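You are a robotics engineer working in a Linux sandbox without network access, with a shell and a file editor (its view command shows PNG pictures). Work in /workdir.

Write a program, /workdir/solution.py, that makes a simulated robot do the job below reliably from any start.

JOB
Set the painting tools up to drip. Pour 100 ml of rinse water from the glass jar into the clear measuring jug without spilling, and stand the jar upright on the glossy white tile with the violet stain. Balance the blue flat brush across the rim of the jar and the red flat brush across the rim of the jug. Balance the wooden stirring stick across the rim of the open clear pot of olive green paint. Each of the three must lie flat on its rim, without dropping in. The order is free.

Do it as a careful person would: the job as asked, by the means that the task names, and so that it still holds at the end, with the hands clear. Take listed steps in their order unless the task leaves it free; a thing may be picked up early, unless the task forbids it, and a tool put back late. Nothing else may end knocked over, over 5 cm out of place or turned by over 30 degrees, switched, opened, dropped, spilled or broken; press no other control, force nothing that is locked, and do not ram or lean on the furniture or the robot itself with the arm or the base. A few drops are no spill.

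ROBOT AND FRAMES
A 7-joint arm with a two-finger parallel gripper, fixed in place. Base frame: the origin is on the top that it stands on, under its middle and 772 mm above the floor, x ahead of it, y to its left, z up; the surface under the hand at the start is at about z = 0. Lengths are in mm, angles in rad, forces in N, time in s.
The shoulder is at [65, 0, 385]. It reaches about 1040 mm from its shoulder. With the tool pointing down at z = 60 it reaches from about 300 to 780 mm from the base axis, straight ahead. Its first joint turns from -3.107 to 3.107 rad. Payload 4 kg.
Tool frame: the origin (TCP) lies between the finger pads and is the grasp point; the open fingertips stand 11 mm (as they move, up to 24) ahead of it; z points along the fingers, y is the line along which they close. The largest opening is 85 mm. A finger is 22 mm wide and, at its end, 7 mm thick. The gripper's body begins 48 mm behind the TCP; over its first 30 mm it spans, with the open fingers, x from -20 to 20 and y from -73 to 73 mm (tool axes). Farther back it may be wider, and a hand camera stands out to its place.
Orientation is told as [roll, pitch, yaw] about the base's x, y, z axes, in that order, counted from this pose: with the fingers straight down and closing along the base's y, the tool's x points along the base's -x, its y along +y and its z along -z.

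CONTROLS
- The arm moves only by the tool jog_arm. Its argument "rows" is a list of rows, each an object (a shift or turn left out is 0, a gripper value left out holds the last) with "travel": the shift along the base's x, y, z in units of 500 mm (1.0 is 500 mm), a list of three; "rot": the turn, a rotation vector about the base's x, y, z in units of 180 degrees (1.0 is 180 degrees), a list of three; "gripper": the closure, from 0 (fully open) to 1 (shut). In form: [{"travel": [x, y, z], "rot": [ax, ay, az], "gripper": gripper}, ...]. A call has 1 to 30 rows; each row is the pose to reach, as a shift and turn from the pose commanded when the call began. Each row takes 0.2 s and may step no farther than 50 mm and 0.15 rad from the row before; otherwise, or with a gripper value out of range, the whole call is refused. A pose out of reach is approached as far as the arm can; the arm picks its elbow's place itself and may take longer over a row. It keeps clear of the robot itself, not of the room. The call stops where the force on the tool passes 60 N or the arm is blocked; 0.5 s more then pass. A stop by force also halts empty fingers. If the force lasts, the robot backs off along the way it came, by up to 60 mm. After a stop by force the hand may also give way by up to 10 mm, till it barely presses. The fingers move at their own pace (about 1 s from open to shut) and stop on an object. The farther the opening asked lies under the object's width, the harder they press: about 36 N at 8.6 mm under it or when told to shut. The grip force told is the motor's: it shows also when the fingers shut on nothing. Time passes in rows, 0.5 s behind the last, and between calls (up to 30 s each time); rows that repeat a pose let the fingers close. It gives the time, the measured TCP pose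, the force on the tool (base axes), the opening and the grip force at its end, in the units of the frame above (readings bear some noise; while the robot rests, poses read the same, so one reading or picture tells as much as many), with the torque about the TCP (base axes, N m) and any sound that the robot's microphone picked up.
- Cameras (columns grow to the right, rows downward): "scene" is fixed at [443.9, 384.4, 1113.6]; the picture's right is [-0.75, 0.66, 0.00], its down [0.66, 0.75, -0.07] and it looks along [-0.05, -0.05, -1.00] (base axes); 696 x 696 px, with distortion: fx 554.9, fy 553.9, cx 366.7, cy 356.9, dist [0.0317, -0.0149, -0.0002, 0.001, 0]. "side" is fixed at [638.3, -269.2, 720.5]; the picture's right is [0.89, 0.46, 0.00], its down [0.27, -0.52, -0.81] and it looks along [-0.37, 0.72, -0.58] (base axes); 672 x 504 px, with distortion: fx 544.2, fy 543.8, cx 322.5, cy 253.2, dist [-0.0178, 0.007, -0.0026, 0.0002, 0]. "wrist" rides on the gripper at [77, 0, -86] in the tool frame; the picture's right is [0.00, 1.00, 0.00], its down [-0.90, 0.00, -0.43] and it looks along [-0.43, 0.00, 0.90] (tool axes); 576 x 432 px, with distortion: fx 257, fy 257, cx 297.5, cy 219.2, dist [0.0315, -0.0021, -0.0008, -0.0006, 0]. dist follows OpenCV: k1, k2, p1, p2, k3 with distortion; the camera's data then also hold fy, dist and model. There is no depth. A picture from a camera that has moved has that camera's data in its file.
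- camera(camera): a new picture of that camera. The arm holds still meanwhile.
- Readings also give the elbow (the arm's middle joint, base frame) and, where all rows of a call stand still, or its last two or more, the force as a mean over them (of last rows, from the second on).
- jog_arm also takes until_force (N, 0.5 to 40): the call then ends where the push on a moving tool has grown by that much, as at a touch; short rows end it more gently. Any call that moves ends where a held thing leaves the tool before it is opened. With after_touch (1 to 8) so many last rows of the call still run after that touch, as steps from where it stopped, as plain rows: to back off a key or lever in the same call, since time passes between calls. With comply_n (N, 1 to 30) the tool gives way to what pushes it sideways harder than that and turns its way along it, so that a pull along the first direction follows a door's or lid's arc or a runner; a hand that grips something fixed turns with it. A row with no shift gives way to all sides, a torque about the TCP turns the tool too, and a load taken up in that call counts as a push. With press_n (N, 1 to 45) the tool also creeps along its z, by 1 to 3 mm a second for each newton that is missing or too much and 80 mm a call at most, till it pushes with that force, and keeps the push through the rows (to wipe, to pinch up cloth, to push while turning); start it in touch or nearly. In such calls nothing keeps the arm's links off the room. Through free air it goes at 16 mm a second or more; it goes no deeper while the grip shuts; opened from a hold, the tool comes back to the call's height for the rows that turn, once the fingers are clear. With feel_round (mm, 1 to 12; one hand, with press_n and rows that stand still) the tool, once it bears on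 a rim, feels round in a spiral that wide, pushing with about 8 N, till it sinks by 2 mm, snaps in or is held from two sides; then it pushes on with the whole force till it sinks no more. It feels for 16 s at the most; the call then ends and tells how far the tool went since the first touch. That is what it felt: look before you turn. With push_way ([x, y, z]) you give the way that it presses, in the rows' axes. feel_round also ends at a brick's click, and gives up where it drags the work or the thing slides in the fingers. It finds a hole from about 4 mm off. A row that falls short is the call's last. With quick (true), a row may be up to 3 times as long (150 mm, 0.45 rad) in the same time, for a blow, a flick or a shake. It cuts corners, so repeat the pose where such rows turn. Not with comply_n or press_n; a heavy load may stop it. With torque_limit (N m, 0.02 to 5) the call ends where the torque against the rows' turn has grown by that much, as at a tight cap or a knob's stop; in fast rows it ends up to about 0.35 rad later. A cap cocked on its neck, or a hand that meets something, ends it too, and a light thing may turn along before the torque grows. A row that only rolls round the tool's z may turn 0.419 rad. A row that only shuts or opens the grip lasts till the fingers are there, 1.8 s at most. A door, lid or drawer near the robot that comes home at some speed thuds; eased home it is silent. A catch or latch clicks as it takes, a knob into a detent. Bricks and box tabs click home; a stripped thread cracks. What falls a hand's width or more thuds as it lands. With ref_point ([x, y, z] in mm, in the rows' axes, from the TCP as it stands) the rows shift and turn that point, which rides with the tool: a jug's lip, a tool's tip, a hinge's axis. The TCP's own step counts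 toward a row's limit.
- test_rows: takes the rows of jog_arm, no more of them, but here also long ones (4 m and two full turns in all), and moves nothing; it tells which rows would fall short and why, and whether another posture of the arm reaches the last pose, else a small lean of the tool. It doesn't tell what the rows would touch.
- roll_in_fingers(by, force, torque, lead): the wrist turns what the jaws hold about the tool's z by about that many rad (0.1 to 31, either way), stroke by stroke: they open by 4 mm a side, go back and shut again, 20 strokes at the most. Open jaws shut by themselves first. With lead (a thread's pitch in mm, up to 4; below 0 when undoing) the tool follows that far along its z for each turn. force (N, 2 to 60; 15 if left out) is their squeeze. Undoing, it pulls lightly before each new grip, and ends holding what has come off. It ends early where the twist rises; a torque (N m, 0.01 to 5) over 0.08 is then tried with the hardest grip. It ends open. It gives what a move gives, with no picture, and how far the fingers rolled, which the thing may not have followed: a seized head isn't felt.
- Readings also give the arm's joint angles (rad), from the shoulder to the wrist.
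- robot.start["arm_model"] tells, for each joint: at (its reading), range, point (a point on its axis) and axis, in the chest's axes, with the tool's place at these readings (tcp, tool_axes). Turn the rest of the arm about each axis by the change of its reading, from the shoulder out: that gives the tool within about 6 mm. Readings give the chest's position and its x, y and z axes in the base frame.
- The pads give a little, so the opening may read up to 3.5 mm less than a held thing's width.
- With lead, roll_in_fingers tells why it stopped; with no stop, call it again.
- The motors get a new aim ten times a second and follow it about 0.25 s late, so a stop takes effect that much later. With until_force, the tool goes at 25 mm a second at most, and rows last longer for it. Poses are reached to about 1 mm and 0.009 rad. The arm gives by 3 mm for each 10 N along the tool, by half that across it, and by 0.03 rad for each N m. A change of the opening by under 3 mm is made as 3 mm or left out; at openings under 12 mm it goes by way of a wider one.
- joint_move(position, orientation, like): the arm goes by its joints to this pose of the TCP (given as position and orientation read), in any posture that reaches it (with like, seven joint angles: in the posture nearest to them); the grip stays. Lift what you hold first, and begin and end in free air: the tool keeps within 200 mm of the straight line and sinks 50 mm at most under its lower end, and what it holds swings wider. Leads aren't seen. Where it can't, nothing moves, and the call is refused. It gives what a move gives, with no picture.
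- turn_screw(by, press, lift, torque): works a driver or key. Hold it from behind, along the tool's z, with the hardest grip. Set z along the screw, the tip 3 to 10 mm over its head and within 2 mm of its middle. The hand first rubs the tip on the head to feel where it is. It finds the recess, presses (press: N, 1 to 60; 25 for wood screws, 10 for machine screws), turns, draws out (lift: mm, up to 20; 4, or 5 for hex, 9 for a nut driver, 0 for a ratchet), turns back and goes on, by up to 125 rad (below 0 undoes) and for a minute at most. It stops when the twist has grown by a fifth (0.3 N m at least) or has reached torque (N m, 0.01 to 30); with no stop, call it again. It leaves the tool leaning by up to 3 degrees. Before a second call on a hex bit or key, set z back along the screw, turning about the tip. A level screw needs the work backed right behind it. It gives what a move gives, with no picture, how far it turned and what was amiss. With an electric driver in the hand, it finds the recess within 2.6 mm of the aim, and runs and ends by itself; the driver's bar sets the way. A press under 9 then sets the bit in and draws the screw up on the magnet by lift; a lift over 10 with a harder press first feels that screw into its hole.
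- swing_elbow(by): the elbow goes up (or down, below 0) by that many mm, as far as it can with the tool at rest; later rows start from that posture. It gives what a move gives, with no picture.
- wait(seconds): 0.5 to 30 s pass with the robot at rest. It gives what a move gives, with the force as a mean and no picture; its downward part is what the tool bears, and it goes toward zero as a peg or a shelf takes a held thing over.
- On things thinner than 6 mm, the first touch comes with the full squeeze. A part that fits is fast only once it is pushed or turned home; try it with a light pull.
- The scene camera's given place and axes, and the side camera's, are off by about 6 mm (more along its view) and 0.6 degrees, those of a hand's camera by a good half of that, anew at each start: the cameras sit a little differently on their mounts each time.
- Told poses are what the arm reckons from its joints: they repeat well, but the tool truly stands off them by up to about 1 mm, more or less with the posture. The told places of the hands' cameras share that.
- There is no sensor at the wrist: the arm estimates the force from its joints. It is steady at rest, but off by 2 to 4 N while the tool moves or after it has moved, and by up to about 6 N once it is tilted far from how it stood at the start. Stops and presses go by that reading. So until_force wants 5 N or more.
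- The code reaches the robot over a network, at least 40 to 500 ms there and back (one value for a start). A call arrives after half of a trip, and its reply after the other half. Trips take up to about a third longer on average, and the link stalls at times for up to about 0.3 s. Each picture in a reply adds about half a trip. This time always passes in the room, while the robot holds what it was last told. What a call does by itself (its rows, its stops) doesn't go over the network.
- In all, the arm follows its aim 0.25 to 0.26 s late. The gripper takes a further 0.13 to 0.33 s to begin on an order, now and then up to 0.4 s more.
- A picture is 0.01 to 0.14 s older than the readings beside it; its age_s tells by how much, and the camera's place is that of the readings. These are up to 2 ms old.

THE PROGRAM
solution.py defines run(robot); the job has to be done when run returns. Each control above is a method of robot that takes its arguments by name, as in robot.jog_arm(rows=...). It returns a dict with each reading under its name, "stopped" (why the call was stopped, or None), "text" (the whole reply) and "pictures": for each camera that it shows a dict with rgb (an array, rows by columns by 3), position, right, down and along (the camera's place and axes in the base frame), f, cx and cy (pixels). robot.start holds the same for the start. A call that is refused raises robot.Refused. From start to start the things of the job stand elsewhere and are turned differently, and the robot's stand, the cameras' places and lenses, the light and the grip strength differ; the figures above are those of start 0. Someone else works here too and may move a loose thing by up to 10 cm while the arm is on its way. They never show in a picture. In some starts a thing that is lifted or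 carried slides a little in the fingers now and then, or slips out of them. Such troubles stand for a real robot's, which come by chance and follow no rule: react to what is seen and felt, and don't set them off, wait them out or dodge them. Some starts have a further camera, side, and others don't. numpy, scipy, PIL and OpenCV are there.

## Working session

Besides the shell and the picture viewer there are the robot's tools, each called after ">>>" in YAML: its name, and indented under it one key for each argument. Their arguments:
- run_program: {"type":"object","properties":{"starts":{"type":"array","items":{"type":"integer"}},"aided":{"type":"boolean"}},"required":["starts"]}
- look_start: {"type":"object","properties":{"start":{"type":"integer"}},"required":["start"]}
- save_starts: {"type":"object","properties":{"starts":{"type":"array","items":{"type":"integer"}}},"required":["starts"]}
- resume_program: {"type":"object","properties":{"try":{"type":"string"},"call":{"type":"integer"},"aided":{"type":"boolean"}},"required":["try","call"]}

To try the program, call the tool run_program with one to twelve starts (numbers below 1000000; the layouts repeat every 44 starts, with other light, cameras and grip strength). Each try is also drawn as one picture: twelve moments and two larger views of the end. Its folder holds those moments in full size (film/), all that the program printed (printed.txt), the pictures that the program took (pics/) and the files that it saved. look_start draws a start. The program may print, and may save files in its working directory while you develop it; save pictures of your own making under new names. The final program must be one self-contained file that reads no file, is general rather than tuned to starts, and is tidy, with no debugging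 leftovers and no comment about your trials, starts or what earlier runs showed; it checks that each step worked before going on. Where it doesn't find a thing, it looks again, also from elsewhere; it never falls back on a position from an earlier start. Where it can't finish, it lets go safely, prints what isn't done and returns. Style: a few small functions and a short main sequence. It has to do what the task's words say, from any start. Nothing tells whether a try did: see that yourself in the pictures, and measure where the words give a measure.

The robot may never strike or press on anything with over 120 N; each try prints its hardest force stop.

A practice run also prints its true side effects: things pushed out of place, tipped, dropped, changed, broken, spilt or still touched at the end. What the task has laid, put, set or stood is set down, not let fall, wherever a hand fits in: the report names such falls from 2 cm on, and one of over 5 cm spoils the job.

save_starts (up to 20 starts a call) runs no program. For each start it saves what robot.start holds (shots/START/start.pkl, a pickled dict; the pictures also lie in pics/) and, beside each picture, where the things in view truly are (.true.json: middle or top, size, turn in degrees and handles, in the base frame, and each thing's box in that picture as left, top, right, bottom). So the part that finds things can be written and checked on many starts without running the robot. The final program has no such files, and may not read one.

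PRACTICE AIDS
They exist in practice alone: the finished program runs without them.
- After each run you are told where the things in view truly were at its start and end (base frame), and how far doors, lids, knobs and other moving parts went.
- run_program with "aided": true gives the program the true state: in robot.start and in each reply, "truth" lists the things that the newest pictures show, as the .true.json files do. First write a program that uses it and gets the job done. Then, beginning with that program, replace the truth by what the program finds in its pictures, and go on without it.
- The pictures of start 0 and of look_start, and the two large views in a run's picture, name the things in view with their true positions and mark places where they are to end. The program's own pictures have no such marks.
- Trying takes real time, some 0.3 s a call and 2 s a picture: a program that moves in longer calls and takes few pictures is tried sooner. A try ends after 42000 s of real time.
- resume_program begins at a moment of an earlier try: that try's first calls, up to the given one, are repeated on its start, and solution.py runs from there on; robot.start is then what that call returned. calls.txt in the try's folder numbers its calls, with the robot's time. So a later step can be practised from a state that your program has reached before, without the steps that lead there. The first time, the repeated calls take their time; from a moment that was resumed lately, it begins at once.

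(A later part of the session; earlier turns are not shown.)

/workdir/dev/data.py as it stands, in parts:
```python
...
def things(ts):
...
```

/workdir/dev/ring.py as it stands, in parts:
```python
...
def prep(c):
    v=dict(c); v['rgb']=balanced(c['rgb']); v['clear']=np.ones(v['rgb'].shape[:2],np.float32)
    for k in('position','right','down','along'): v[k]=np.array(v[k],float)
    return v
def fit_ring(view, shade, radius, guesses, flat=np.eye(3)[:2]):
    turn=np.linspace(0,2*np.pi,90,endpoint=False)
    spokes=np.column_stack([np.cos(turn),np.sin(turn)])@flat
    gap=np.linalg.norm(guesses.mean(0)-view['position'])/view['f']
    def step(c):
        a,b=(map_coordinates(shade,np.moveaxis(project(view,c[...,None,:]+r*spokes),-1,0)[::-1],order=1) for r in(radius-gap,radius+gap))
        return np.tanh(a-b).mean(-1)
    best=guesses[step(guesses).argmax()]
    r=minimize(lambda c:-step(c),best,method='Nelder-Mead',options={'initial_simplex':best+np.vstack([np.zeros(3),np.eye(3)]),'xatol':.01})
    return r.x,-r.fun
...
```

View /workdir/view/a.png

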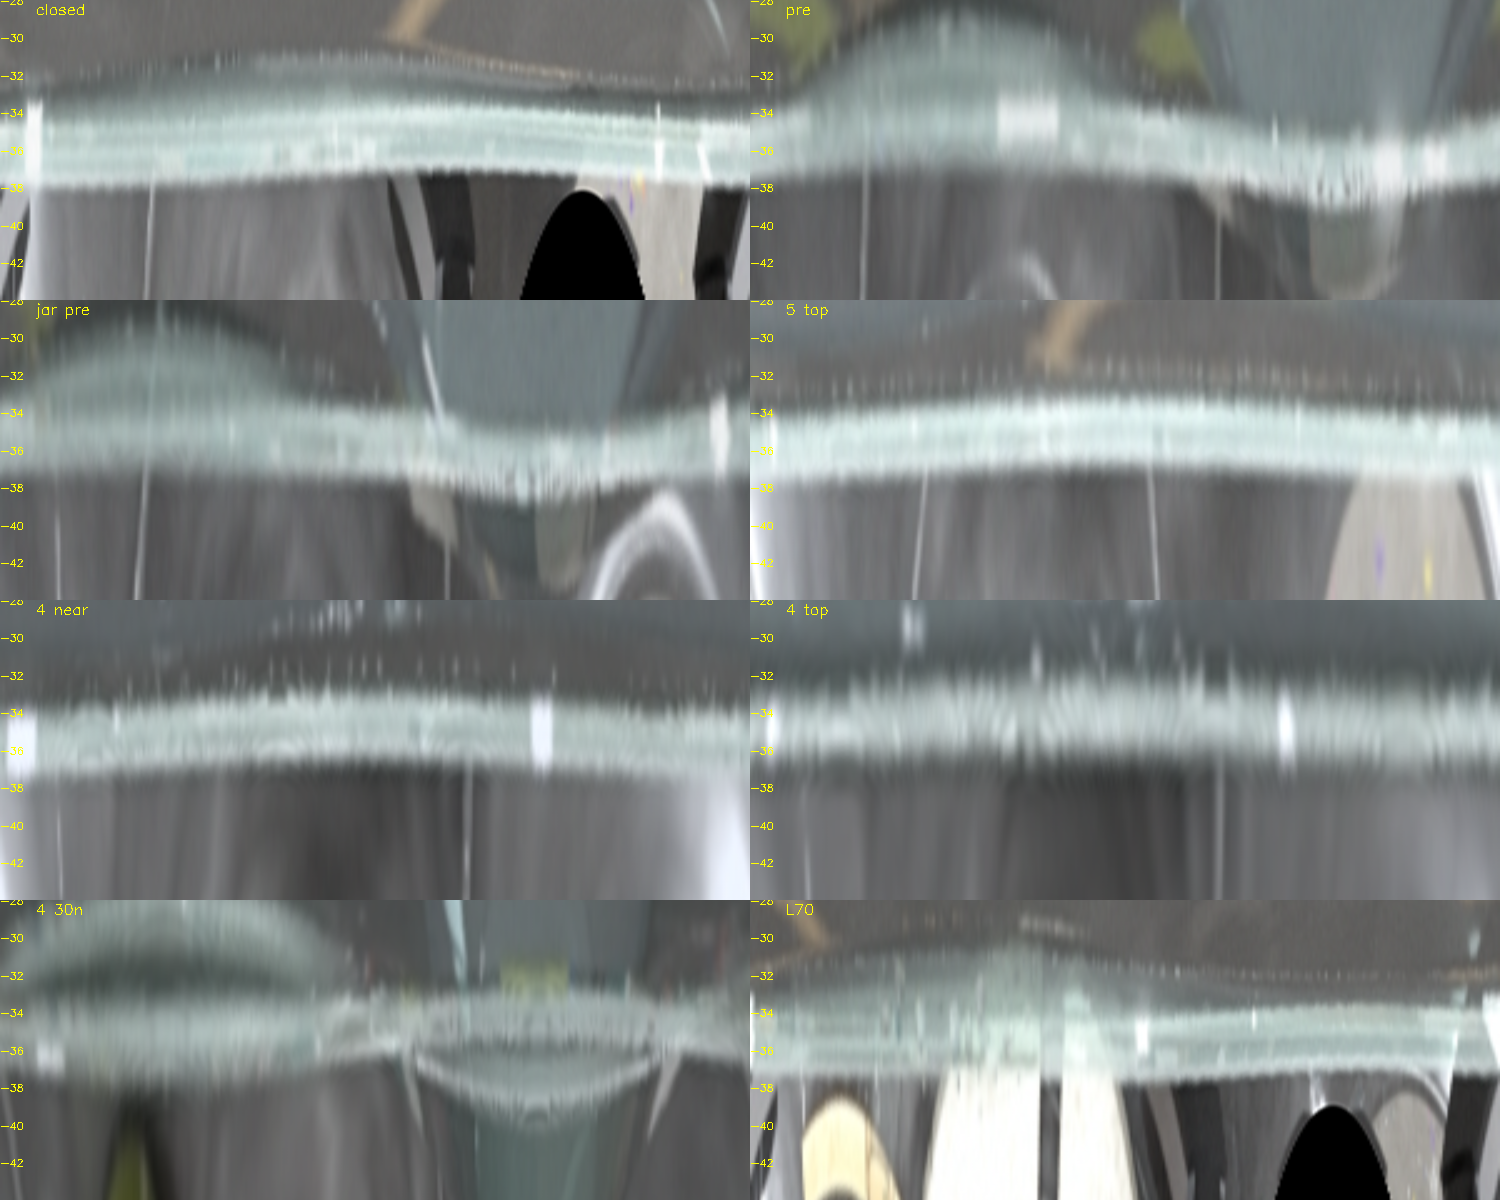

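```bash
mkdir -p /workdir/dev/parts; cd /workdir; cat > dev/parts/1_head.py <<'EOF'
"""Pours 100 ml from the jar into the jug, stands the jar on the tile, and lays the two
brushes and the stick across their rims. Lengths are in mm, volumes in ml."""
from dataclasses import dataclass
from itertools import product

import cv2
import numpy as np
from scipy.ndimage import map_coordinates
from scipy.optimize import brentq, minimize
from scipy.signal import fftconvolve
from scipy.spatial.transform import Rotation

AMOUNT = 100
UP = np.array([0., 0., 1.])
DEGREE = np.pi / 180
TRAVEL_HEIGHT, CARRY_HEIGHT = 310, 250

# The things, each in its own frame: the origin under its middle, x toward the jug's spout or a brush's head.
TOP = {'jar': 100, 'jug': 145, 'pot': 54, 'tile': 8, 'stick': 3, 'blue': 16, 'red': 16}
BULK = {'jar': [(0, 0, 40)], 'jug': [(0, 0, 59), (-90, 62, 12)], 'pot': [(0, 0, 34)], 'tile': [(0, 0, 90)],
        'stick': [(-70, 70, 9)], 'blue': [(-90, 90, 10)], 'red': [(-90, 90, 10)]}
JAR_BORE, JAR_MOUTH, JAR_RIM, JAR_DEPTH = 37., 33.5, 37.2, 94.


class Trouble(Exception):
    """A step has not worked."""


EOF
cat > dev/parts/2_geometry.py <<'EOF'
# ---------------------------------------------------------------- geometry and reach

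@dataclass
class Pose:
    place: np.ndarray
    axes: np.ndarray

    def __matmul__(self, other):
        return Pose(self.points(other.place), self.axes @ other.axes)

    def points(self, local):
        return np.asarray(local, float) @ self.axes.T + self.place

    def inverse(self):
        return Pose(-self.place @ self.axes, self.axes.T)

    def moved(self, shift):
        return Pose(self.place + shift, self.axes)

    def back(self, distance):
        return self.moved(-distance * self.axes[:, 2])

    @property
    def heading(self):
        return np.arctan2(self.axes[1, 0], self.axes[0, 0])


def turn(vector):
    return Rotation.from_rotvec(vector).as_matrix()


def level(heading):
    return np.array([np.cos(heading), np.sin(heading), 0.])


def upright(place, heading=0.):
    return Pose(np.array(place, float), turn(heading * UP))


def tool_axes(heading, pitch):
    """Fingers toward the heading and pitched down from the level, the camera on top."""
    ahead = np.cos(pitch) * level(heading) - np.sin(pitch) * UP
    top = np.sin(pitch) * level(heading) + np.cos(pitch) * UP
    return np.column_stack([top, np.cross(ahead, top), ahead])


def ramp(values, low, high):
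    return np.clip((values - low) / (high - low), 0, 1)


SHOULDER = np.array([60., 0., 385.])
UPPER_ARM, FOREARM, WRIST_TO_TOOL = 420.8, 314.3, 309.5
JOINT_LIMITS = np.array([3.05, 2.2, 3.05, 2.53, 3.05, 2.04, 3.05])
STAND = [(15, -30, 15, 110, 105, 100), (110, -125, 110, 205, 10, 100), (-80, 205, 110, 205, 10, 100),
         (-80, -125, 110, -125, 10, 100), (60, 0, 60, 0, 70, 460), (-52, 167, -52, 167, 45, 2000)]


def bearing(place):
    return np.arctan2(place[1] - SHOULDER[1], place[0] - SHOULDER[0])


def line(start, end, step=40., swing=.12):
    """Poses on the straight way from one pose to another."""
    shift, vector = end.place - start.place, Rotation.from_matrix(end.axes @ start.axes.T).as_rotvec()
    count = int(np.ceil(max(1, np.linalg.norm(shift) / step, np.linalg.norm(vector) / swing)))
    return [Pose(start.place + share * shift, turn(share * vector) @ start.axes)
            for share in np.arange(1, count + 1) / count]


def posture(pose):
    """How hard a pose is for the arm (infinite if out of reach), and the best joint angles for it."""
    reach = pose.back(WRIST_TO_TOOL).place - SHOULDER
    span = np.linalg.norm(reach)
    if span > 727 or np.hypot(*reach[:2]) < 230:
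        return np.inf, None
    ahead, side = reach / span, level(bearing(reach + SHOULDER) + np.pi / 2)
    swivel = np.linspace(-1, 1, 21)[:, None]
    along = (UPPER_ARM ** 2 - FOREARM ** 2 + span ** 2) / (2 * span)
    elbow = along * ahead + np.sqrt(UPPER_ARM ** 2 - along ** 2) * (
        np.cos(swivel) * np.cross(ahead, side) + np.sin(swivel) * side)
    upper, fore = elbow / UPPER_ARM, (reach - elbow) / FOREARM
    hinge = np.cross(upper, fore)
    hinge /= np.linalg.norm(hinge, axis=1, keepdims=True)
    upper_axes, fore_axes = (np.stack([np.cross(hinge, link), hinge, link], -1) for link in (upper, fore))
    angles = np.column_stack([euler(upper_axes), np.arccos((upper * fore).sum(1)),
                              euler(fore_axes.transpose(0, 2, 1) @ (pose.axes * [-1, -1, 1]))]) * [1, 1, -1, 1, -1, 1, -1]
    angles = np.vstack([angles, angles * [1, 1, 1, 1, 1, -1, 1] + np.pi * np.array([0, 0, 0, 0, 1, 0, 1])])
    angles = (angles + np.pi) % (2 * np.pi) - np.pi
    slack = JOINT_LIMITS - abs(angles)
    strain = (np.tile(swivel[:, 0], 2) ** 2 + (ramp(slack, .6, 0) ** 2).sum(1) + .03 * (angles[:, [4, 6]] ** 2).sum(1)
              + ramp(span, 700, 727) + np.where(slack.min(1) < .1, np.inf, 0))
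    return strain.min(), angles[strain.argmin()]


def euler(axes):
    """The turns about z, y and z that make up each of these orientations."""
    return np.column_stack([np.arctan2(axes[:, 1, 2], axes[:, 0, 2]), np.arccos(np.clip(axes[:, 2, 2], -1, 1)),
                            np.arctan2(axes[:, 2, 1], -axes[:, 2, 0])])


def overhead(pose, height):
    """The pose raised to a height, and drawn back as far as the reach asks for."""
    forward = pose.axes[:, 2] * [1, 1, 0]
    raised = pose.moved(max(0, height - pose.place[2]) * UP)
    return min((raised.moved(-back * forward) for back in (0, 40, 80, 160, 240)), key=lambda p: posture(p)[0] > 3)


def hand_balls(opening):
    """Balls (x, y, z, radius) in the tool frame that cover the hand."""
    half = opening / 2
    side = np.array([(0, half + 3, 10, 12), (0, half + 6, -10, 13), (0, half + 19, -30, 14),
                     (0, 52 + half / 5, -70, 14), (58, 28, -156, 28)])
    middle = [(0, 0, -80, 33), (0, 0, -125, 42), (0, 0, -180, 42), (0, 0, -240, 45), (0, 0, -310, 55),
              (-42, 0, -103, 24), (84, 0, -100, 22)]
    return np.vstack([side, side * [1, -1, 1, 1], middle])


def held_balls(name, grip):
    """Balls in the tool frame that cover the hand and the thing that it holds with this grip."""
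    if name == 'jar':
        opening, middles = 80, [31 * level(a) + z * UP for a in np.arange(12) * np.pi / 6 for z in (9, 50, 91)]
    else:
        opening, middles = 34, [(x, 0, 9) for x in np.linspace(*BULK[name][0][:2], 11)]
    return np.vstack([hand_balls(opening), np.column_stack([grip.inverse().points(middles), [10] * len(middles)])])


def clearance(pose, balls, obstacles):
    """The least gap between the balls and obstacles, which are upright slabs (x0, y0, x1, y1, radius, top)."""
    middles = pose.points(balls[:, :3])[:, None]
    start, run = obstacles[:, :2], obstacles[:, 2:4] - obstacles[:, :2]
    offset = middles[..., :2] - start
    share = np.clip((offset * run).sum(-1) / ((run * run).sum(-1) + 1e-9), 0, 1)
    beside = np.linalg.norm(offset - share[..., None] * run, axis=-1) - obstacles[:, 4]
    return (np.hypot(np.maximum(beside, 0), np.maximum(middles[..., 2] - obstacles[:, 5], 0)) - balls[:, 3:]).min()


def effort(way, balls, obstacles):
    """The cost of going through some poses: strain on the arm and nearness to obstacles."""
    strain = max(posture(pose)[0] for pose in way)
    if strain == np.inf:
        return strain
    steps = way[:1] + [pose for start, end in zip(way, way[1:]) for pose in line(start, end, 30, .3)]
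    gap = min(clearance(pose, balls, obstacles) for pose in steps)
    return strain + 4 * ramp(gap, 30, 0) ** 2 if gap > 0 else np.inf


def ranked(options):
    """The feasible ones of some (cost, plan) pairs, the cheapest first."""
    return [plan for cost, plan in sorted(options, key=lambda option: option[0]) if cost < np.inf]


EOF
cat > dev/t_plan.py <<'EOF'
import sys,time; sys.path.insert(0,'dev')
for f in ['1_head','2_geometry']: exec(open(f'dev/parts/{f}.py').read())
from data import start
def obst(T,*skip):
    return np.array(STAND+[(*p.points([a,0,0])[:2],*p.points([b,0,0])[:2],r,p.place[2]+TOP[n]) for n,p in T.items() if n not in skip for a,b,r in BULK[n]],float)
def pour_pose(jug,grip,heading,side,tilt,gap,balls):
    way=level(heading+side); axes=turn(tilt*np.cross(UP,way))@turn(heading*UP)
    lip=axes@(35*level(side)+100*UP)
    pose=Pose(jug.place+22*way-lip,axes)@grip
    low=(pose.points(balls[:,:3])[:,2]-balls[:,3]).min()
    return pose.moved((145+gap-low)*UP)
for s in range(44):
    st,T=start(s); T={k:upright([*p,0],y) for k,(p,y) in T.items()}; out=[]
    for pitch in (35,40,45):
        grip=Pose(np.array([-4.,0,72]),tool_axes(0,pitch*DEGREE)); balls=held_balls('jar',grip); O=obst(T,'jar')
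        def m(o): c,p=min(o,key=lambda x:x[0]); return f'{c:4.1f}{str(p):10s}'
        def g(a):
            p=upright(T['jar'].place,bearing(T['jar'].place)+a*DEGREE)@grip
            return effort([overhead(p.back(100),310),p.back(100),p,overhead(p,250)],balls,O)
        def pour(a,side):
            return effort([pour_pose(T['jug'],grip,bearing(T['jug'].place)+a*DEGREE,side*DEGREE,t*DEGREE,gap,balls) for t,gap in((35,25),(55,8),(75,8))],balls,obst(T,'jar','jug'))+(side/60)**2
        def tile(a,short):
            b=bearing(T['tile'].place); p=upright(T['tile'].place+8*UP-short*level(b),b+a*DEGREE)@grip
            return effort([overhead(p.moved(30*UP),250),p.moved(30*UP),p,p.back(90)],balls,obst(T,'jar','tile'))+(short/15)**2
        A=range(-120,121,15)
        out.append(m((g(a),a) for a in A)[:9]+m((pour(a,sd),(a,sd)) for a in A for sd in(0,30,-30,45,-45,60,-60,75,-75,90,-90))+m((tile(a,sh),(a,sh)) for a in A for sh in(0,8,16,24,32)))
    print(f'{s:2d}',' | '.join(out),flush=True)
EOF
time python dev/t_plan.py
```

```text
 0  0.3-90   0.2(90, 0)    0.0(0, 0)     |  0.2-90   0.2(90, 0)    0.0(0, 0)     |  0.2-90   0.2(90, 0)    0.0(0, 0)    
 1  0.1-45   1.7(-30, -75) 0.6(-120, 0)  |  0.1-45   1.7(-30, -75) 0.6(-120, 0)  |  0.2-45   2.2(-30, -75) 0.5(-120, 0) 
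 2  0.775    0.1(-60, 0)   0.0(0, 0)     |  0.760    0.1(45, 0)    0.0(0, 0)     |  0.760    0.0(-30, 0)   0.0(0, 0)    
 3  3.8-90   0.1(-75, 0)   0.0(15, 0)    |  3.7-90   0.1(-60, 0)   0.0(0, 0)     |  3.7-90   0.1(-60, 0)   0.0(0, 0)    
 4  0.260    0.3(90, 0)    0.0(0, 0)     |  0.145    0.3(-90, 0)   0.0(0, 0)     |  0.245    0.3(-90, 0)   0.0(0, 0)    
 5  0.1-45   0.2(-90, 0)   0.0(0, 0)     |  0.1-45   0.2(-90, 0)   0.0(0, 0)     |  0.1-30   0.2(90, 0)    0.0(0, 0)    
 6  0.260    0.4(-120, 30) 0.0(0, 0)     |  0.260    0.4(120, -30) 0.0(0, 0)     |  0.260    0.4(120, -30) 0.0(0, 0)    
 7  0.1-30   0.6(-45, -45) 0.2(-90, 0)   |  0.1-15   1.0(-30, -60) 0.2(90, 0)    |  0.1-15   1.0(-30, -60) 0.2(90, 0)   
 8  0.2-60   0.6(-45, -45) 0.2(90, 0)    |  0.2-60   0.6(-45, -45) 0.2(90, 0)    |  0.260    1.0(-30, -60) 0.2(90, 0)   
 9  0.360    0.1(-75, 0)   0.0(0, 0)     |  0.360    0.1(-75, 0)   0.0(0, 0)     |  0.360    0.1(-75, 0)   0.0(0, 0)    
10  0.015    0.4(-120, 30) 0.0(0, 0)     |  0.00     0.5(-120, 30) 0.0(0, 0)     |  0.00     0.5(-120, 30) 0.0(0, 0)    
11  0.2-75   0.1(-75, 0)   0.0(0, 0)     |  0.2-75   0.1(-75, 0)   0.0(0, 0)     |  0.2-75   0.1(-75, 0)   0.0(0, 0)    
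12  0.115    0.2(-90, 0)   0.0(0, 0)     |  0.1-15   0.2(-90, 0)   0.2(0, 0)     |  0.00     0.1(90, 0)    0.8(0, 8)    
13  0.145    0.4(120, -30) 0.8(0, 8)     |  0.1-45   0.4(-120, 30) 1.9(0, 16)    |  0.2-45   0.4(120, -30) 3.6(0, 24)   
14  0.260    0.1(-75, 0)   0.0(0, 0)     |  0.260    0.1(-75, 0)   0.3(0, 8)     |  0.2-60   0.1(-60, 0)   0.9(0, 8)    
15  0.145    0.4(-105, 30) 0.0(0, 0)     |  0.130    0.4(-105, 30) 0.0(0, 0)     |  0.130    0.4(-105, 30) 0.0(0, 0)    
16  0.4-60   0.4(-120, 30) 0.0(0, 0)     |  0.4-60   0.4(-120, 30) 0.0(0, 0)     |  0.3-60   0.4(-120, 30) 0.0(0, 0)    
17  0.2-60   0.4(-105, 30) 0.0(0, 0)     |  0.2-60   0.4(120, -30) 0.0(0, 0)     |  0.260    0.4(120, -30) 0.0(0, 0)    
18  0.1-15   0.5(120, -30) 0.0(0, 0)     |  0.115    0.5(-120, 30) 0.0(0, 0)     |  0.00     0.5(-120, 30) 0.0(0, 0)    
19  0.145    0.4(120, -30) 0.0(0, 0)     |  0.145    0.4(-120, 30) 0.0(0, 0)     |  0.1-30   0.4(-120, 30) 0.0(0, 0)    
20  0.1-30   1.6(-15, -75) 0.3(-105, 0)  |  0.1-30   1.7(30, 75)   0.3(-105, 0)  |  0.115    2.1(-30, -75) 0.3(-105, 0) 
21  0.145    0.4(-120, 30) 0.0(0, 0)     |  0.1-45   0.4(-120, 30) 0.0(0, 0)     |  0.2-45   0.4(120, -30) 0.0(0, 0)    
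22  0.1-30   0.1(45, 0)    3.3(0, 24)    |  0.1-30   0.0(0, 0)     5.5(0, 32)    |  0.1-15   0.0(-30, 0)   inf(-120, 0) 
23  0.260    0.4(120, -30) 0.0(0, 0)     |  0.260    0.4(-120, 30) 0.0(0, 0)     |  0.260    0.4(-120, 30) 0.0(0, 0)    
24  0.145    0.4(-105, 30) 0.2(0, 0)     |  0.1-45   0.4(-105, 30) 0.7(0, 8)     |  0.2-45   0.4(-105, 30) 1.2(0, 8)    
25  0.145    0.2(-90, 0)   0.0(0, 0)     |  0.145    0.2(90, 0)    0.0(0, 0)     |  0.245    0.2(-90, 0)   0.0(0, 0)    
26  0.145    0.4(120, -30) 0.0(0, 0)     |  0.1-45   0.4(-120, 30) 0.0(0, 0)     |  0.2-45   0.4(120, -30) 0.0(0, 0)    
27  0.245    0.4(105, -30) 0.5(0, 8)     |  0.245    0.4(105, -30) 0.9(0, 8)     |  0.260    0.4(-120, 30) 2.1(0, 16)   
28  0.2-60   0.2(90, 0)    0.0(0, 0)     |  0.2-60   0.2(-90, 0)   0.0(0, 0)     |  0.2-45   0.2(-90, 0)   0.0(0, 0)    
29  0.00     0.4(105, -30) 0.3(0, 8)     |  0.00     0.4(-105, 30) 0.7(0, 8)     |  0.00     0.4(105, -30) 1.9(0, 16)   
30  0.145    0.3(-90, 0)   0.0(0, 0)     |  0.145    0.3(90, 0)    0.0(0, 0)     |  0.245    0.3(90, 0)    0.0(0, 0)    
31  0.260    0.2(-90, 0)   1.3(0, 8)     |  0.260    0.2(-90, 0)   3.4(0, 24)    |  0.260    0.2(-90, 0)   inf(-120, 0) 
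32  0.260    0.4(-105, 30) 0.0(0, 0)     |  0.260    0.4(-105, 30) 0.0(0, 0)     |  0.275    0.4(-120, 30) 0.5(0, 8)    
33  1.390    0.1(-60, 0)   0.0(0, 0)     |  1.390    0.1(-45, 0)   0.0(0, 0)     |  1.390    0.0(0, 0)     0.0(0, 0)    
34  0.1-45   0.2(-90, 0)   1.1(0, 8)     |  0.1-45   0.2(-90, 0)   3.3(0, 24)    |  0.2-45   0.2(-90, 0)   inf(-120, 0) 
35  0.275    1.7(30, 75)   0.3(105, 0)   |  0.2-75   2.1(-30, -75) 0.3(105, 0)   |  0.275    2.4(30, 90)   0.3(-105, 0) 
36  0.1-45   0.3(-90, 0)   3.4(0, 24)    |  0.145    0.2(-90, 0)   5.5(0, 32)    |  0.2-45   0.2(-90, 0)   inf(-120, 0) 
37  0.145    0.1(-90, 0)   0.0(0, 0)     |  0.130    0.1(90, 0)    0.0(0, 0)     |  0.1-30   0.1(-90, 0)   0.0(0, 0)    
38  0.145    0.4(105, -30) 0.0(0, 0)     |  0.1-45   0.4(105, -30) 0.0(0, 0)     |  0.2-45   0.4(-105, 30) 0.0(0, 0)    
39  0.130    0.2(90, 0)    0.4(0, 8)     |  0.1-15   0.2(-90, 0)   0.8(0, 8)     |  0.10     0.2(-90, 0)   2.0(0, 16)   
40  0.1-45   0.2(-90, 0)   0.0(0, 0)     |  0.1-45   0.1(90, 0)    0.0(0, 0)     |  0.2-45   0.1(90, 0)    0.0(0, 0)    
41  0.2-60   0.4(-120, 30) 0.0(0, 0)     |  0.2-60   0.4(-120, 30) 0.0(0, 0)     |  0.260    0.4(-120, 30) 0.0(0, 0)    
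42  2.890    0.1(75, 0)    0.0(0, 0)     |  2.3-90   0.1(-75, 0)   0.0(0, 0)     |  1.3-90   0.1(75, 0)    0.0(0, 0)    
43  0.260    0.3(-90, 0)   0.0(0, 0)     |  0.260    0.3(-90, 0)   0.0(0, 0)     |  0.260    0.3(-90, 0)   0.0(0, 0)    
real	0m45.046s
user	0m44.704s
sys	0m0.158s
```

```bash
cd /workdir; cat > dev/parts/3_vision.py <<'EOF'
# ---------------------------------------------------------------- pictures

def view_of(picture, shift=0.):
    """A picture without its colour cast, from 0 to 1, with its camera's place corrected by a shift."""
    rgb = picture['rgb'].astype(np.float32) + 1
    cast = rgb / rgb.mean(2, keepdims=True)
    cast = np.median(cast[abs(cast - 1).max(2) < .2], 0)
    camera = Pose(np.add(picture['position'], shift), np.transpose([picture[k] for k in ('right', 'down', 'along')]))
    return dict(picture, camera=camera, rgb=np.minimum(rgb * cast.max() / cast / 256, 1),
                clear=np.ones(rgb.shape[:2], np.float32))


def project(view, points):
    """The columns and rows at which points are seen."""
    rays = view['camera'].inverse().points(points)
    x, y = np.moveaxis(np.clip(rays[..., :2] / np.maximum(rays[..., 2:], 1), -2, 2), -1, 0)
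    k1, k2, p1, p2, k3 = view['dist']
    r2 = x * x + y * y
    gain = 1 + r2 * (k1 + r2 * (k2 + r2 * k3))
    column = view['cx'] + view['f'] * (x * gain + 2 * p1 * x * y + p2 * (r2 + 2 * x * x))
    row = view['cy'] + view['fy'] * (y * gain + 2 * p2 * x * y + p1 * (r2 + 2 * y * y))
    return np.stack([column, row], -1).astype(np.float32)


def square(half, step):
    """A level grid of points round the origin."""
    ticks = step * np.arange(-(half // step), half // step + 1.)
    return np.stack(np.meshgrid(ticks, ticks, 0., indexing='ij'), -1)[:, :, 0]


def detect(view, cue, grid):
    """How strongly a cue shows at each point of a grid; nothing where it is out of sight."""
    pixels = project(view, grid)
    rgb = cv2.remap(view['rgb'], pixels, None, cv2.INTER_LINEAR, borderMode=cv2.BORDER_REPLICATE)
    return cue(rgb) * cv2.remap(view['clear'], pixels, None, cv2.INTER_LINEAR)


def tint(hue, spread, palest, deepest=1.):
    def cue(rgb):
        h, s, v = cv2.split(cv2.cvtColor(rgb, cv2.COLOR_RGB2HSV))
        return (ramp(abs((h - hue + 180) % 360 - 180), spread, spread / 2) * ramp(s, palest / 2, palest)
                * ramp(s, deepest * 1.3, deepest) * ramp(v, .1, .25))
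    return cue


def white(rgb):
    return ramp(rgb.min(2), .3, .9)


def edges(rgb):
    """Edge directions as complex numbers of twice their angle, alike for faint and strong edges."""
    along_x, along_y = np.gradient(cv2.GaussianBlur(np.log(rgb.mean(2) + .05), (0, 0), .8))
    doubled = (along_x + 1j * along_y) ** 2
    return doubled / (cv2.GaussianBlur(abs(doubled), (0, 0), 1) + .008 ** 2)


def disc(radius):
    return lambda x, y: np.hypot(x, y) - radius


def box(start, end, half_width):
    return lambda x, y: np.maximum(np.maximum(start - x, x - end), abs(y) - half_width)


def jug_rim(x, y):
    return np.hypot(x, y) - 57.5 - 13.5 * np.exp(-(np.arctan2(y, x) / .33) ** 2)


# For each thing: the turn in degrees after which it looks the same, the score that counts as seen,
# and its parts as (height, cue, signed distance from the part's outline, weight).
BRISTLES = (6, tint(35, 16, .3), box(70, 97, 11), .3)
LOOKS = {
    'jar': (0, .5, [(100, edges, disc(35.3), .7), (100, tint(175, 50, .08, .3), disc(37), .3)]),
    'jug': (360, .4, [(145, edges, jug_rim, .5), (3, edges, disc(48), .4), (130, edges, box(-92, -50, 10), .1)]),
    'pot': (0, .4, [(46, tint(71, 11, .25), disc(29), 1)]),
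    'tile': (90, .5, [(8, white, box(-75, 75, 75), .3), (8, edges, box(-75, 75, 75), .3),
                      (8, tint(260, 50, .1, .45), disc(18), .4)]),
    'stick': (180, .45, [(3, tint(45, 30, .14, .45), box(-75, 75, 9), .6), (3, white, box(-75, 75, 9), .4)]),
    'blue': (360, .5, [(8, tint(223, 24, .35), box(-93, 40, 6.5), .7), BRISTLES]),
    'red': (360, .5, [(8, tint(0, 24, .4), box(-93, 40, 6.5), .7), BRISTLES]),
}
TEMPLATE_HALF = 110


def template(cue, outline, heading, step):
    x, y, _ = np.moveaxis(square(TEMPLATE_HALF, step) @ turn(heading * UP), -1, 0)
    distance = outline(x, y)
    if cue is edges:
        along_x, along_y = np.gradient(distance, step)
        band = np.exp(-(distance / 2.5) ** 2)
        return band * (along_x - 1j * along_y) ** 2 / band.sum()
    inside = ramp(distance, step / 2, -step / 2)
    around = (distance < 10) - inside
    return inside / inside.sum() - around / around.sum()


def sightings(name, view, near, reach, step=1, swing=180, swing_step=10):
    """Yields (score, pose) of the best matches of a thing within reach of a pose and at its height."""
    period, _, parts = LOOKS[name]
    count = min(swing, period / 2) // swing_step
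    headings = near.heading + DEGREE * swing_step * np.arange(-count, count + 1)
    scores = 0
    for height, cue, outline, weight in parts:
        found = detect(view, cue, near.place + height * UP + square(reach + TEMPLATE_HALF, step))
        scores = scores + weight * np.array([
            fftconvolve(found, template(cue, outline, heading, step)[::-1, ::-1], 'valid').real for heading in headings])
    places, best, which = near.place + square(reach, step), scores.max(0), scores.argmax(0)
    while True:
        peak = np.unravel_index(best.argmax(), best.shape)
        yield best[peak], upright(places[peak], headings[which[peak]])
        best[np.linalg.norm(places - places[peak], axis=-1) < 80] = -1


def find(name, view, near, reach):
    """The pose of a thing in a close picture, or None."""
    _, rough = next(sightings(name, view, near, reach))
    score, pose = next(sightings(name, view, rough, 4, swing=6, swing_step=1))
    return pose if score > LOOKS[name][1] else None


def ring(radius, count=90):
    return radius * level(np.arange(count) * 2 * np.pi / count).T


def fit_ring(view, shade, steps, guess, rise, axes):
    """The middle of the circle, within `rise` above and below a guess, where a shade changes most.
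    Steps holds a (radius, rating of the shade's fall from inside to outside) for each edge."""
    half = np.linalg.norm(guess - view['camera'].place) / view['f']

    def shades(middles, radius):
        pixels = project(view, middles[..., None, :] + ring(radius) @ axes.T)
        return map_coordinates(shade, [pixels[..., 1], pixels[..., 0]], order=1, mode='nearest')

    def score(middles):
        return np.mean([np.tanh(rating(shades(middles, radius - half) - shades(middles, radius + half))).mean(-1)
                        for radius, rating in steps], 0)

    tries = np.vstack([guess + square(8, 1).reshape(-1, 3) + z * UP for z in np.arange(-rise, rise + 1, 1.5)])
    start = tries[score(tries).argmax()]
    fit = minimize(lambda middle: -score(middle), start, method='Nelder-Mead',
                   options={'initial_simplex': start + np.eye(4, 3), 'xatol': .01})
    if -fit.fun < .3:
        raise Trouble('the rim of the jar or the edge of its water cannot be seen')
    return fit.x


def jar_rim(view, jar):
    """The middle of the rim of the jar, whose pose is roughly known."""
    shade = np.log(cv2.GaussianBlur(view['rgb'], (0, 0), .6).mean(2) + .04) / .35
    return fit_ring(view, shade, [(JAR_RIM, np.abs), (JAR_MOUTH, np.negative)], jar.points(TOP['jar'] * UP), 9, jar.axes)


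def water_surface(view, rim):
    """The middle of the water's surface, which is greener and bluer than the bare wall above it."""
    red, green, blue = cv2.split(cv2.GaussianBlur(view['rgb'], (0, 0), .8) + .04)
    return fit_ring(view, np.log((green + blue) / red) / .06, [(JAR_BORE, np.positive)], rim - 57 * UP, 33, np.eye(3))


def clutter(view, near):
    """Obstacles for the teal spin painter, as far as it is seen round a place."""
    grid = near * [1, 1, 0] + 58 * UP + square(200, 4)
    teal = cv2.erode((detect(view, tint(172, 25, .45), grid) > .5).astype(np.uint8), np.ones((2, 2)))
    return [(x, y, x, y, 4, 60) for x, y, _ in grid[::2, ::2][teal[::2, ::2] > 0]]


EOF
python - <<'EOF'
import re
p='/workdir/dev/parts/2_geometry.py'; s=open(p).read()
s=s.replace("return np.array([np.cos(heading), np.sin(heading), 0.])","return np.array([np.cos(heading), np.sin(heading), 0. * heading])")
s=s.replace('''def posture(pose):''','''def arc(start, end, step=40., swing=.12):
    """Poses on a way on which the wrist goes round the shoulder, not past it."""
    wrists = [pose.back(WRIST_TO_TOOL).place for pose in (start, end)]
    radii, bearings = np.transpose([(np.hypot(*(wrist - SHOULDER)[:2]), bearing(wrist)) for wrist in wrists])
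    poses = []
    for share, pose in zip(np.linspace(0, 1, 61), [start] + line(start, end, count=60)):
        wrist = SHOULDER + np.interp(share, [0, 1], radii) * level(np.interp(share, [0, 1], bearings))
        poses.append(pose.moved((wrist - pose.back(WRIST_TO_TOOL).place) * [1, 1, 0]))
    stride = max(np.linalg.norm(np.diff([pose.place for pose in poses], axis=0), axis=1).max() / step,
                 np.linalg.norm(rotation(start, end)) / 60 / swing, 1 / 60)
    return poses[:0:-int(1 / stride)][::-1]


def posture(pose):''')
s=s.replace('''def line(start, end, step=40., swing=.12):
    """Poses on the straight way from one pose to another."""
    shift, vector = end.place - start.place, Rotation.from_matrix(end.axes @ start.axes.T).as_rotvec()
    count = int(np.ceil(max(1, np.linalg.norm(shift) / step, np.linalg.norm(vector) / swing)))
''','''def rotation(start, end):
    return Rotation.from_matrix(end.axes @ start.axes.T).as_rotvec()


def line(start, end, step=40., swing=.12, count=1):
    """Poses on the straight way from one pose to another."""
    shift, vector = end.place - start.place, rotation(start, end)
    count = int(np.ceil(max(count, np.linalg.norm(shift) / step, np.linalg.norm(vector) / swing)))
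''')
open(p,'w').write(s)
EOF
cat > dev/parts/4_arm.py <<'EOF'
# ---------------------------------------------------------------- the robot and what it knows

CAMERA = np.array([77., 0., -86.])
FINGERS_DOWN = np.array([-1, 1, -1])


class Arm:
    """The robot, the pose last commanded, and what it holds: a name, and the tool's pose in that thing's frame."""

    def __init__(self, robot):
        self.robot, self.reading = robot, robot.start
        self.pose = self.measured()
        self.held = self.grip = None
        self.camera_shift = np.zeros(3)

    def measured(self):
        axes = Rotation.from_euler('xyz', self.reading['orientation']).as_matrix() * FINGERS_DOWN
        return Pose(np.array(self.reading['position'], float), axes)

    def rows(self, poses):
        return [{'travel': ((pose.place - self.pose.place) / 500).tolist(),
                 'rot': (rotation(self.pose, pose) / np.pi).tolist()} for pose in poses]

    def reaches(self, poses):
        """Whether the arm can go through these poses from its posture."""
        some = poses[::-int(np.ceil(len(poses) / 30))][::-1]
        return 'fall short' not in self.robot.test_rows(rows=self.rows(some))['text']

    def follow(self, poses, **feel):
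        """Goes through the poses; tells whether a touch that was asked for ended the move."""
        for first in range(0, len(poses), 30):
            part = poses[first:first + 30]
            self.reading = self.robot.jog_arm(rows=self.rows(part), **feel)
            stopped = self.reading['stopped']
            if stopped or 'out of reach' in self.reading['text']:
                self.pose = self.measured()
                if feel and 'as was asked' in str(stopped):
                    return True
                raise Trouble(stopped or 'a pose is out of reach')
            self.pose = part[-1]
        return False

    def go(self, pose, step=40., **feel):
        return self.follow(line(self.pose, pose, step), **feel)

    def way(self, goal):
        """Up, over everything and down to the goal."""
        start, end = overhead(self.pose, CARRY_HEIGHT), overhead(goal, CARRY_HEIGHT)
        legs = [line(self.pose, start), arc(start, end), line(end, goal)]
        return [pose for leg in legs if len(leg) > 1 for pose in leg[:-1]] + [goal]

    def travel(self, goal):
        """Goes to a pose far away: by the joints, but row by row with the jar."""
        if self.held == 'jar':
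            return self.follow(self.way(goal))
        if self.pose.place[2] < TRAVEL_HEIGHT - 1:
            self.go(overhead(self.pose, TRAVEL_HEIGHT))
        above = overhead(goal, TRAVEL_HEIGHT)
        orientation = Rotation.from_matrix(above.axes * FINGERS_DOWN).as_euler('xyz')
        try:
            self.reading = self.robot.joint_move(position=above.place.tolist(), orientation=orientation.tolist(),
                                                 like=posture(goal)[1].tolist())
        except self.robot.Refused:
            return self.follow(self.way(goal))
        self.pose = self.measured() if self.reading['stopped'] else above
        if self.reading['stopped']:
            raise Trouble(self.reading['stopped'])
        return self.go(goal)

    def open(self, opening):
        self.reading = self.robot.jog_arm(rows=[{'gripper': 1 - opening / 85}])

    def holds(self, name):
        low, high = (73, 83) if name == 'jar' else (8, 22)
        return low < self.reading['finger_gap'] < high

    def look(self, settle=.5):
        """A picture of the wrist camera, in which a held jar is marked as blocking the sight."""
        self.reading = self.robot.wait(seconds=settle)
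        view = view_of(self.robot.camera(camera='wrist')['pictures']['wrist'], self.pose.axes @ self.camera_shift)
        if self.held == 'jar':
            mouth = (self.pose @ self.grip.inverse()).points(ring(JAR_RIM + 3) + TOP['jar'] * UP)
            cv2.fillConvexPoly(view['clear'], project(view, mouth).astype(np.int32), 0)
        return view


class Bench:
    """Where the things were last seen, and how much water the jar held."""

    def __init__(self, robot):
        self.arm = Arm(robot)
        self.things, self.taken_from = {}, None
        self.view = self.water_before = self.water = self.skew = None

    def obstacles(self, *but):
        return np.array(STAND + [
            (*pose.points([start, 0, 0])[:2], *pose.points([end, 0, 0])[:2], radius, pose.place[2] + TOP[name])
            for name, pose in self.things.items() if name not in but for start, end, radius in BULK[name]], float)

    def sight(self, name, near, reach=130):
        """Looks for a thing from here, and notes its pose if it is seen."""
        self.view = self.arm.look()
        pose = find(name, self.view, near, reach)
        if pose:
            self.things[name] = pose
        return bool(pose)

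    def viewpoints(self, target, height=230, like=None):
        """Poses from which the camera sees a point past what is held, the easiest and steepest first."""
        held = self.arm.held
        gaze = (-.12, 0, 1) if held == 'jar' else (-.25, .42, 1) if held else (-.25, 0, 1)
        pitches = JAR_PITCH + np.linspace(0, safe_tilt(self.water), 4) if held == 'jar' else np.arange(40, 80, 12) * DEGREE
        options = []
        for heading, pitch in product(bearing(target) + np.arange(-120, 121, 30) * DEGREE, pitches):
            axes = tool_axes(heading, pitch)
            ray, offset = axes @ gaze / np.linalg.norm(gaze), axes @ CAMERA
            lowest = max(height, CARRY_HEIGHT) if held == 'jar' else height
            pose = Pose(target - offset + ray * (lowest + offset[2] - target[2]) / ray[2], axes)
            cost = effort([pose], hand_balls(85), np.array(STAND)) + 4 * (1 + ray[2])
            options.append((cost + (np.linalg.norm(rotation(pose, like)) if like else 0), pose))
        return ranked(options)

    def reachable(self, poses):
        for pose in poses:
            if self.arm.held != 'jar' or self.arm.reaches(self.arm.way(pose)):
                return pose
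        raise Trouble('no pose to look from is in reach')

    def inspect(self, name, near, reach=130, looks=3):
        """Looks for a thing round a pose, from one side after another."""
        poses = self.viewpoints(near.place + TOP[name] * UP)
        for _ in range(looks):
            pose = self.reachable(poses)
            self.arm.travel(pose)
            if self.sight(name, near, reach):
                return True
            poses = sorted(poses, key=lambda other: np.linalg.norm(other.place - pose.place) < 150)
        return False

    def overview(self):
        """Wide pictures of the bench, by the scene camera and from two high poses, and the middle of what they show."""
        views = [view_of(self.arm.robot.camera(camera='scene')['pictures']['scene'])]
        camera = views[0]['camera']
        middle = camera.place - camera.axes[:, 2] * camera.place[2] / camera.axes[2, 2]
        for ahead in (-170, 170):
            self.arm.travel(self.reachable(self.viewpoints(middle + ahead * level(bearing(middle)), 430)))
            views.append(self.arm.look())
        return views, upright(middle)

    def search(self, name, views, middle):
        """Looks closely at the likeliest places in wide pictures until it finds the thing."""
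        matches = [sightings(name, view, middle, 650, step=2) for view in views]
        places = ranked((-score, pose) for match in matches for score, pose in islice(match, 4)
                        if 180 < np.hypot(*(pose.place - SHOULDER)[:2]) < 1100)
        for _ in range(4):
            if places and self.inspect(name, places[0], 60, looks=2):
                return
            places = [pose for pose in places if apart(pose, places[0]) > 60]
        raise Trouble(f'{name} is not found')

    def refind(self, name):
        if not self.inspect(name, self.things[name]):
            self.search(name, *self.overview())

    def close_in(self, name, plan):
        """Goes to look at a thing from nearby until it is where it was planned for.
        plan() gives the pose to look from and a choice, which is returned."""
        for _ in range(4):
            before = self.things[name]
            viewpoint, choice = plan()
            self.arm.travel(viewpoint)
            if not self.sight(name, before):
                self.refind(name)
                if apart(before, self.things[name]) < 12:
                    return choice
            elif apart(before, self.things[name]) < 12 and np.linalg.norm(rotation(before, self.things[name])) < .25:
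                return choice
        raise Trouble(f'{name} does not stay in its place')


EOF
sed -i 's/from itertools import product/from itertools import islice, product/' dev/parts/1_head.py
python - <<'EOF'
p='/workdir/dev/parts/2_geometry.py'; s=open(p).read()
s=s.replace('''def rotation(start, end):''','''def apart(one, other):
    return np.hypot(*(one.place - other.place)[:2])


def rotation(start, end):''')
open(p,'w').write(s)
EOF
```

```text
(no output)
```

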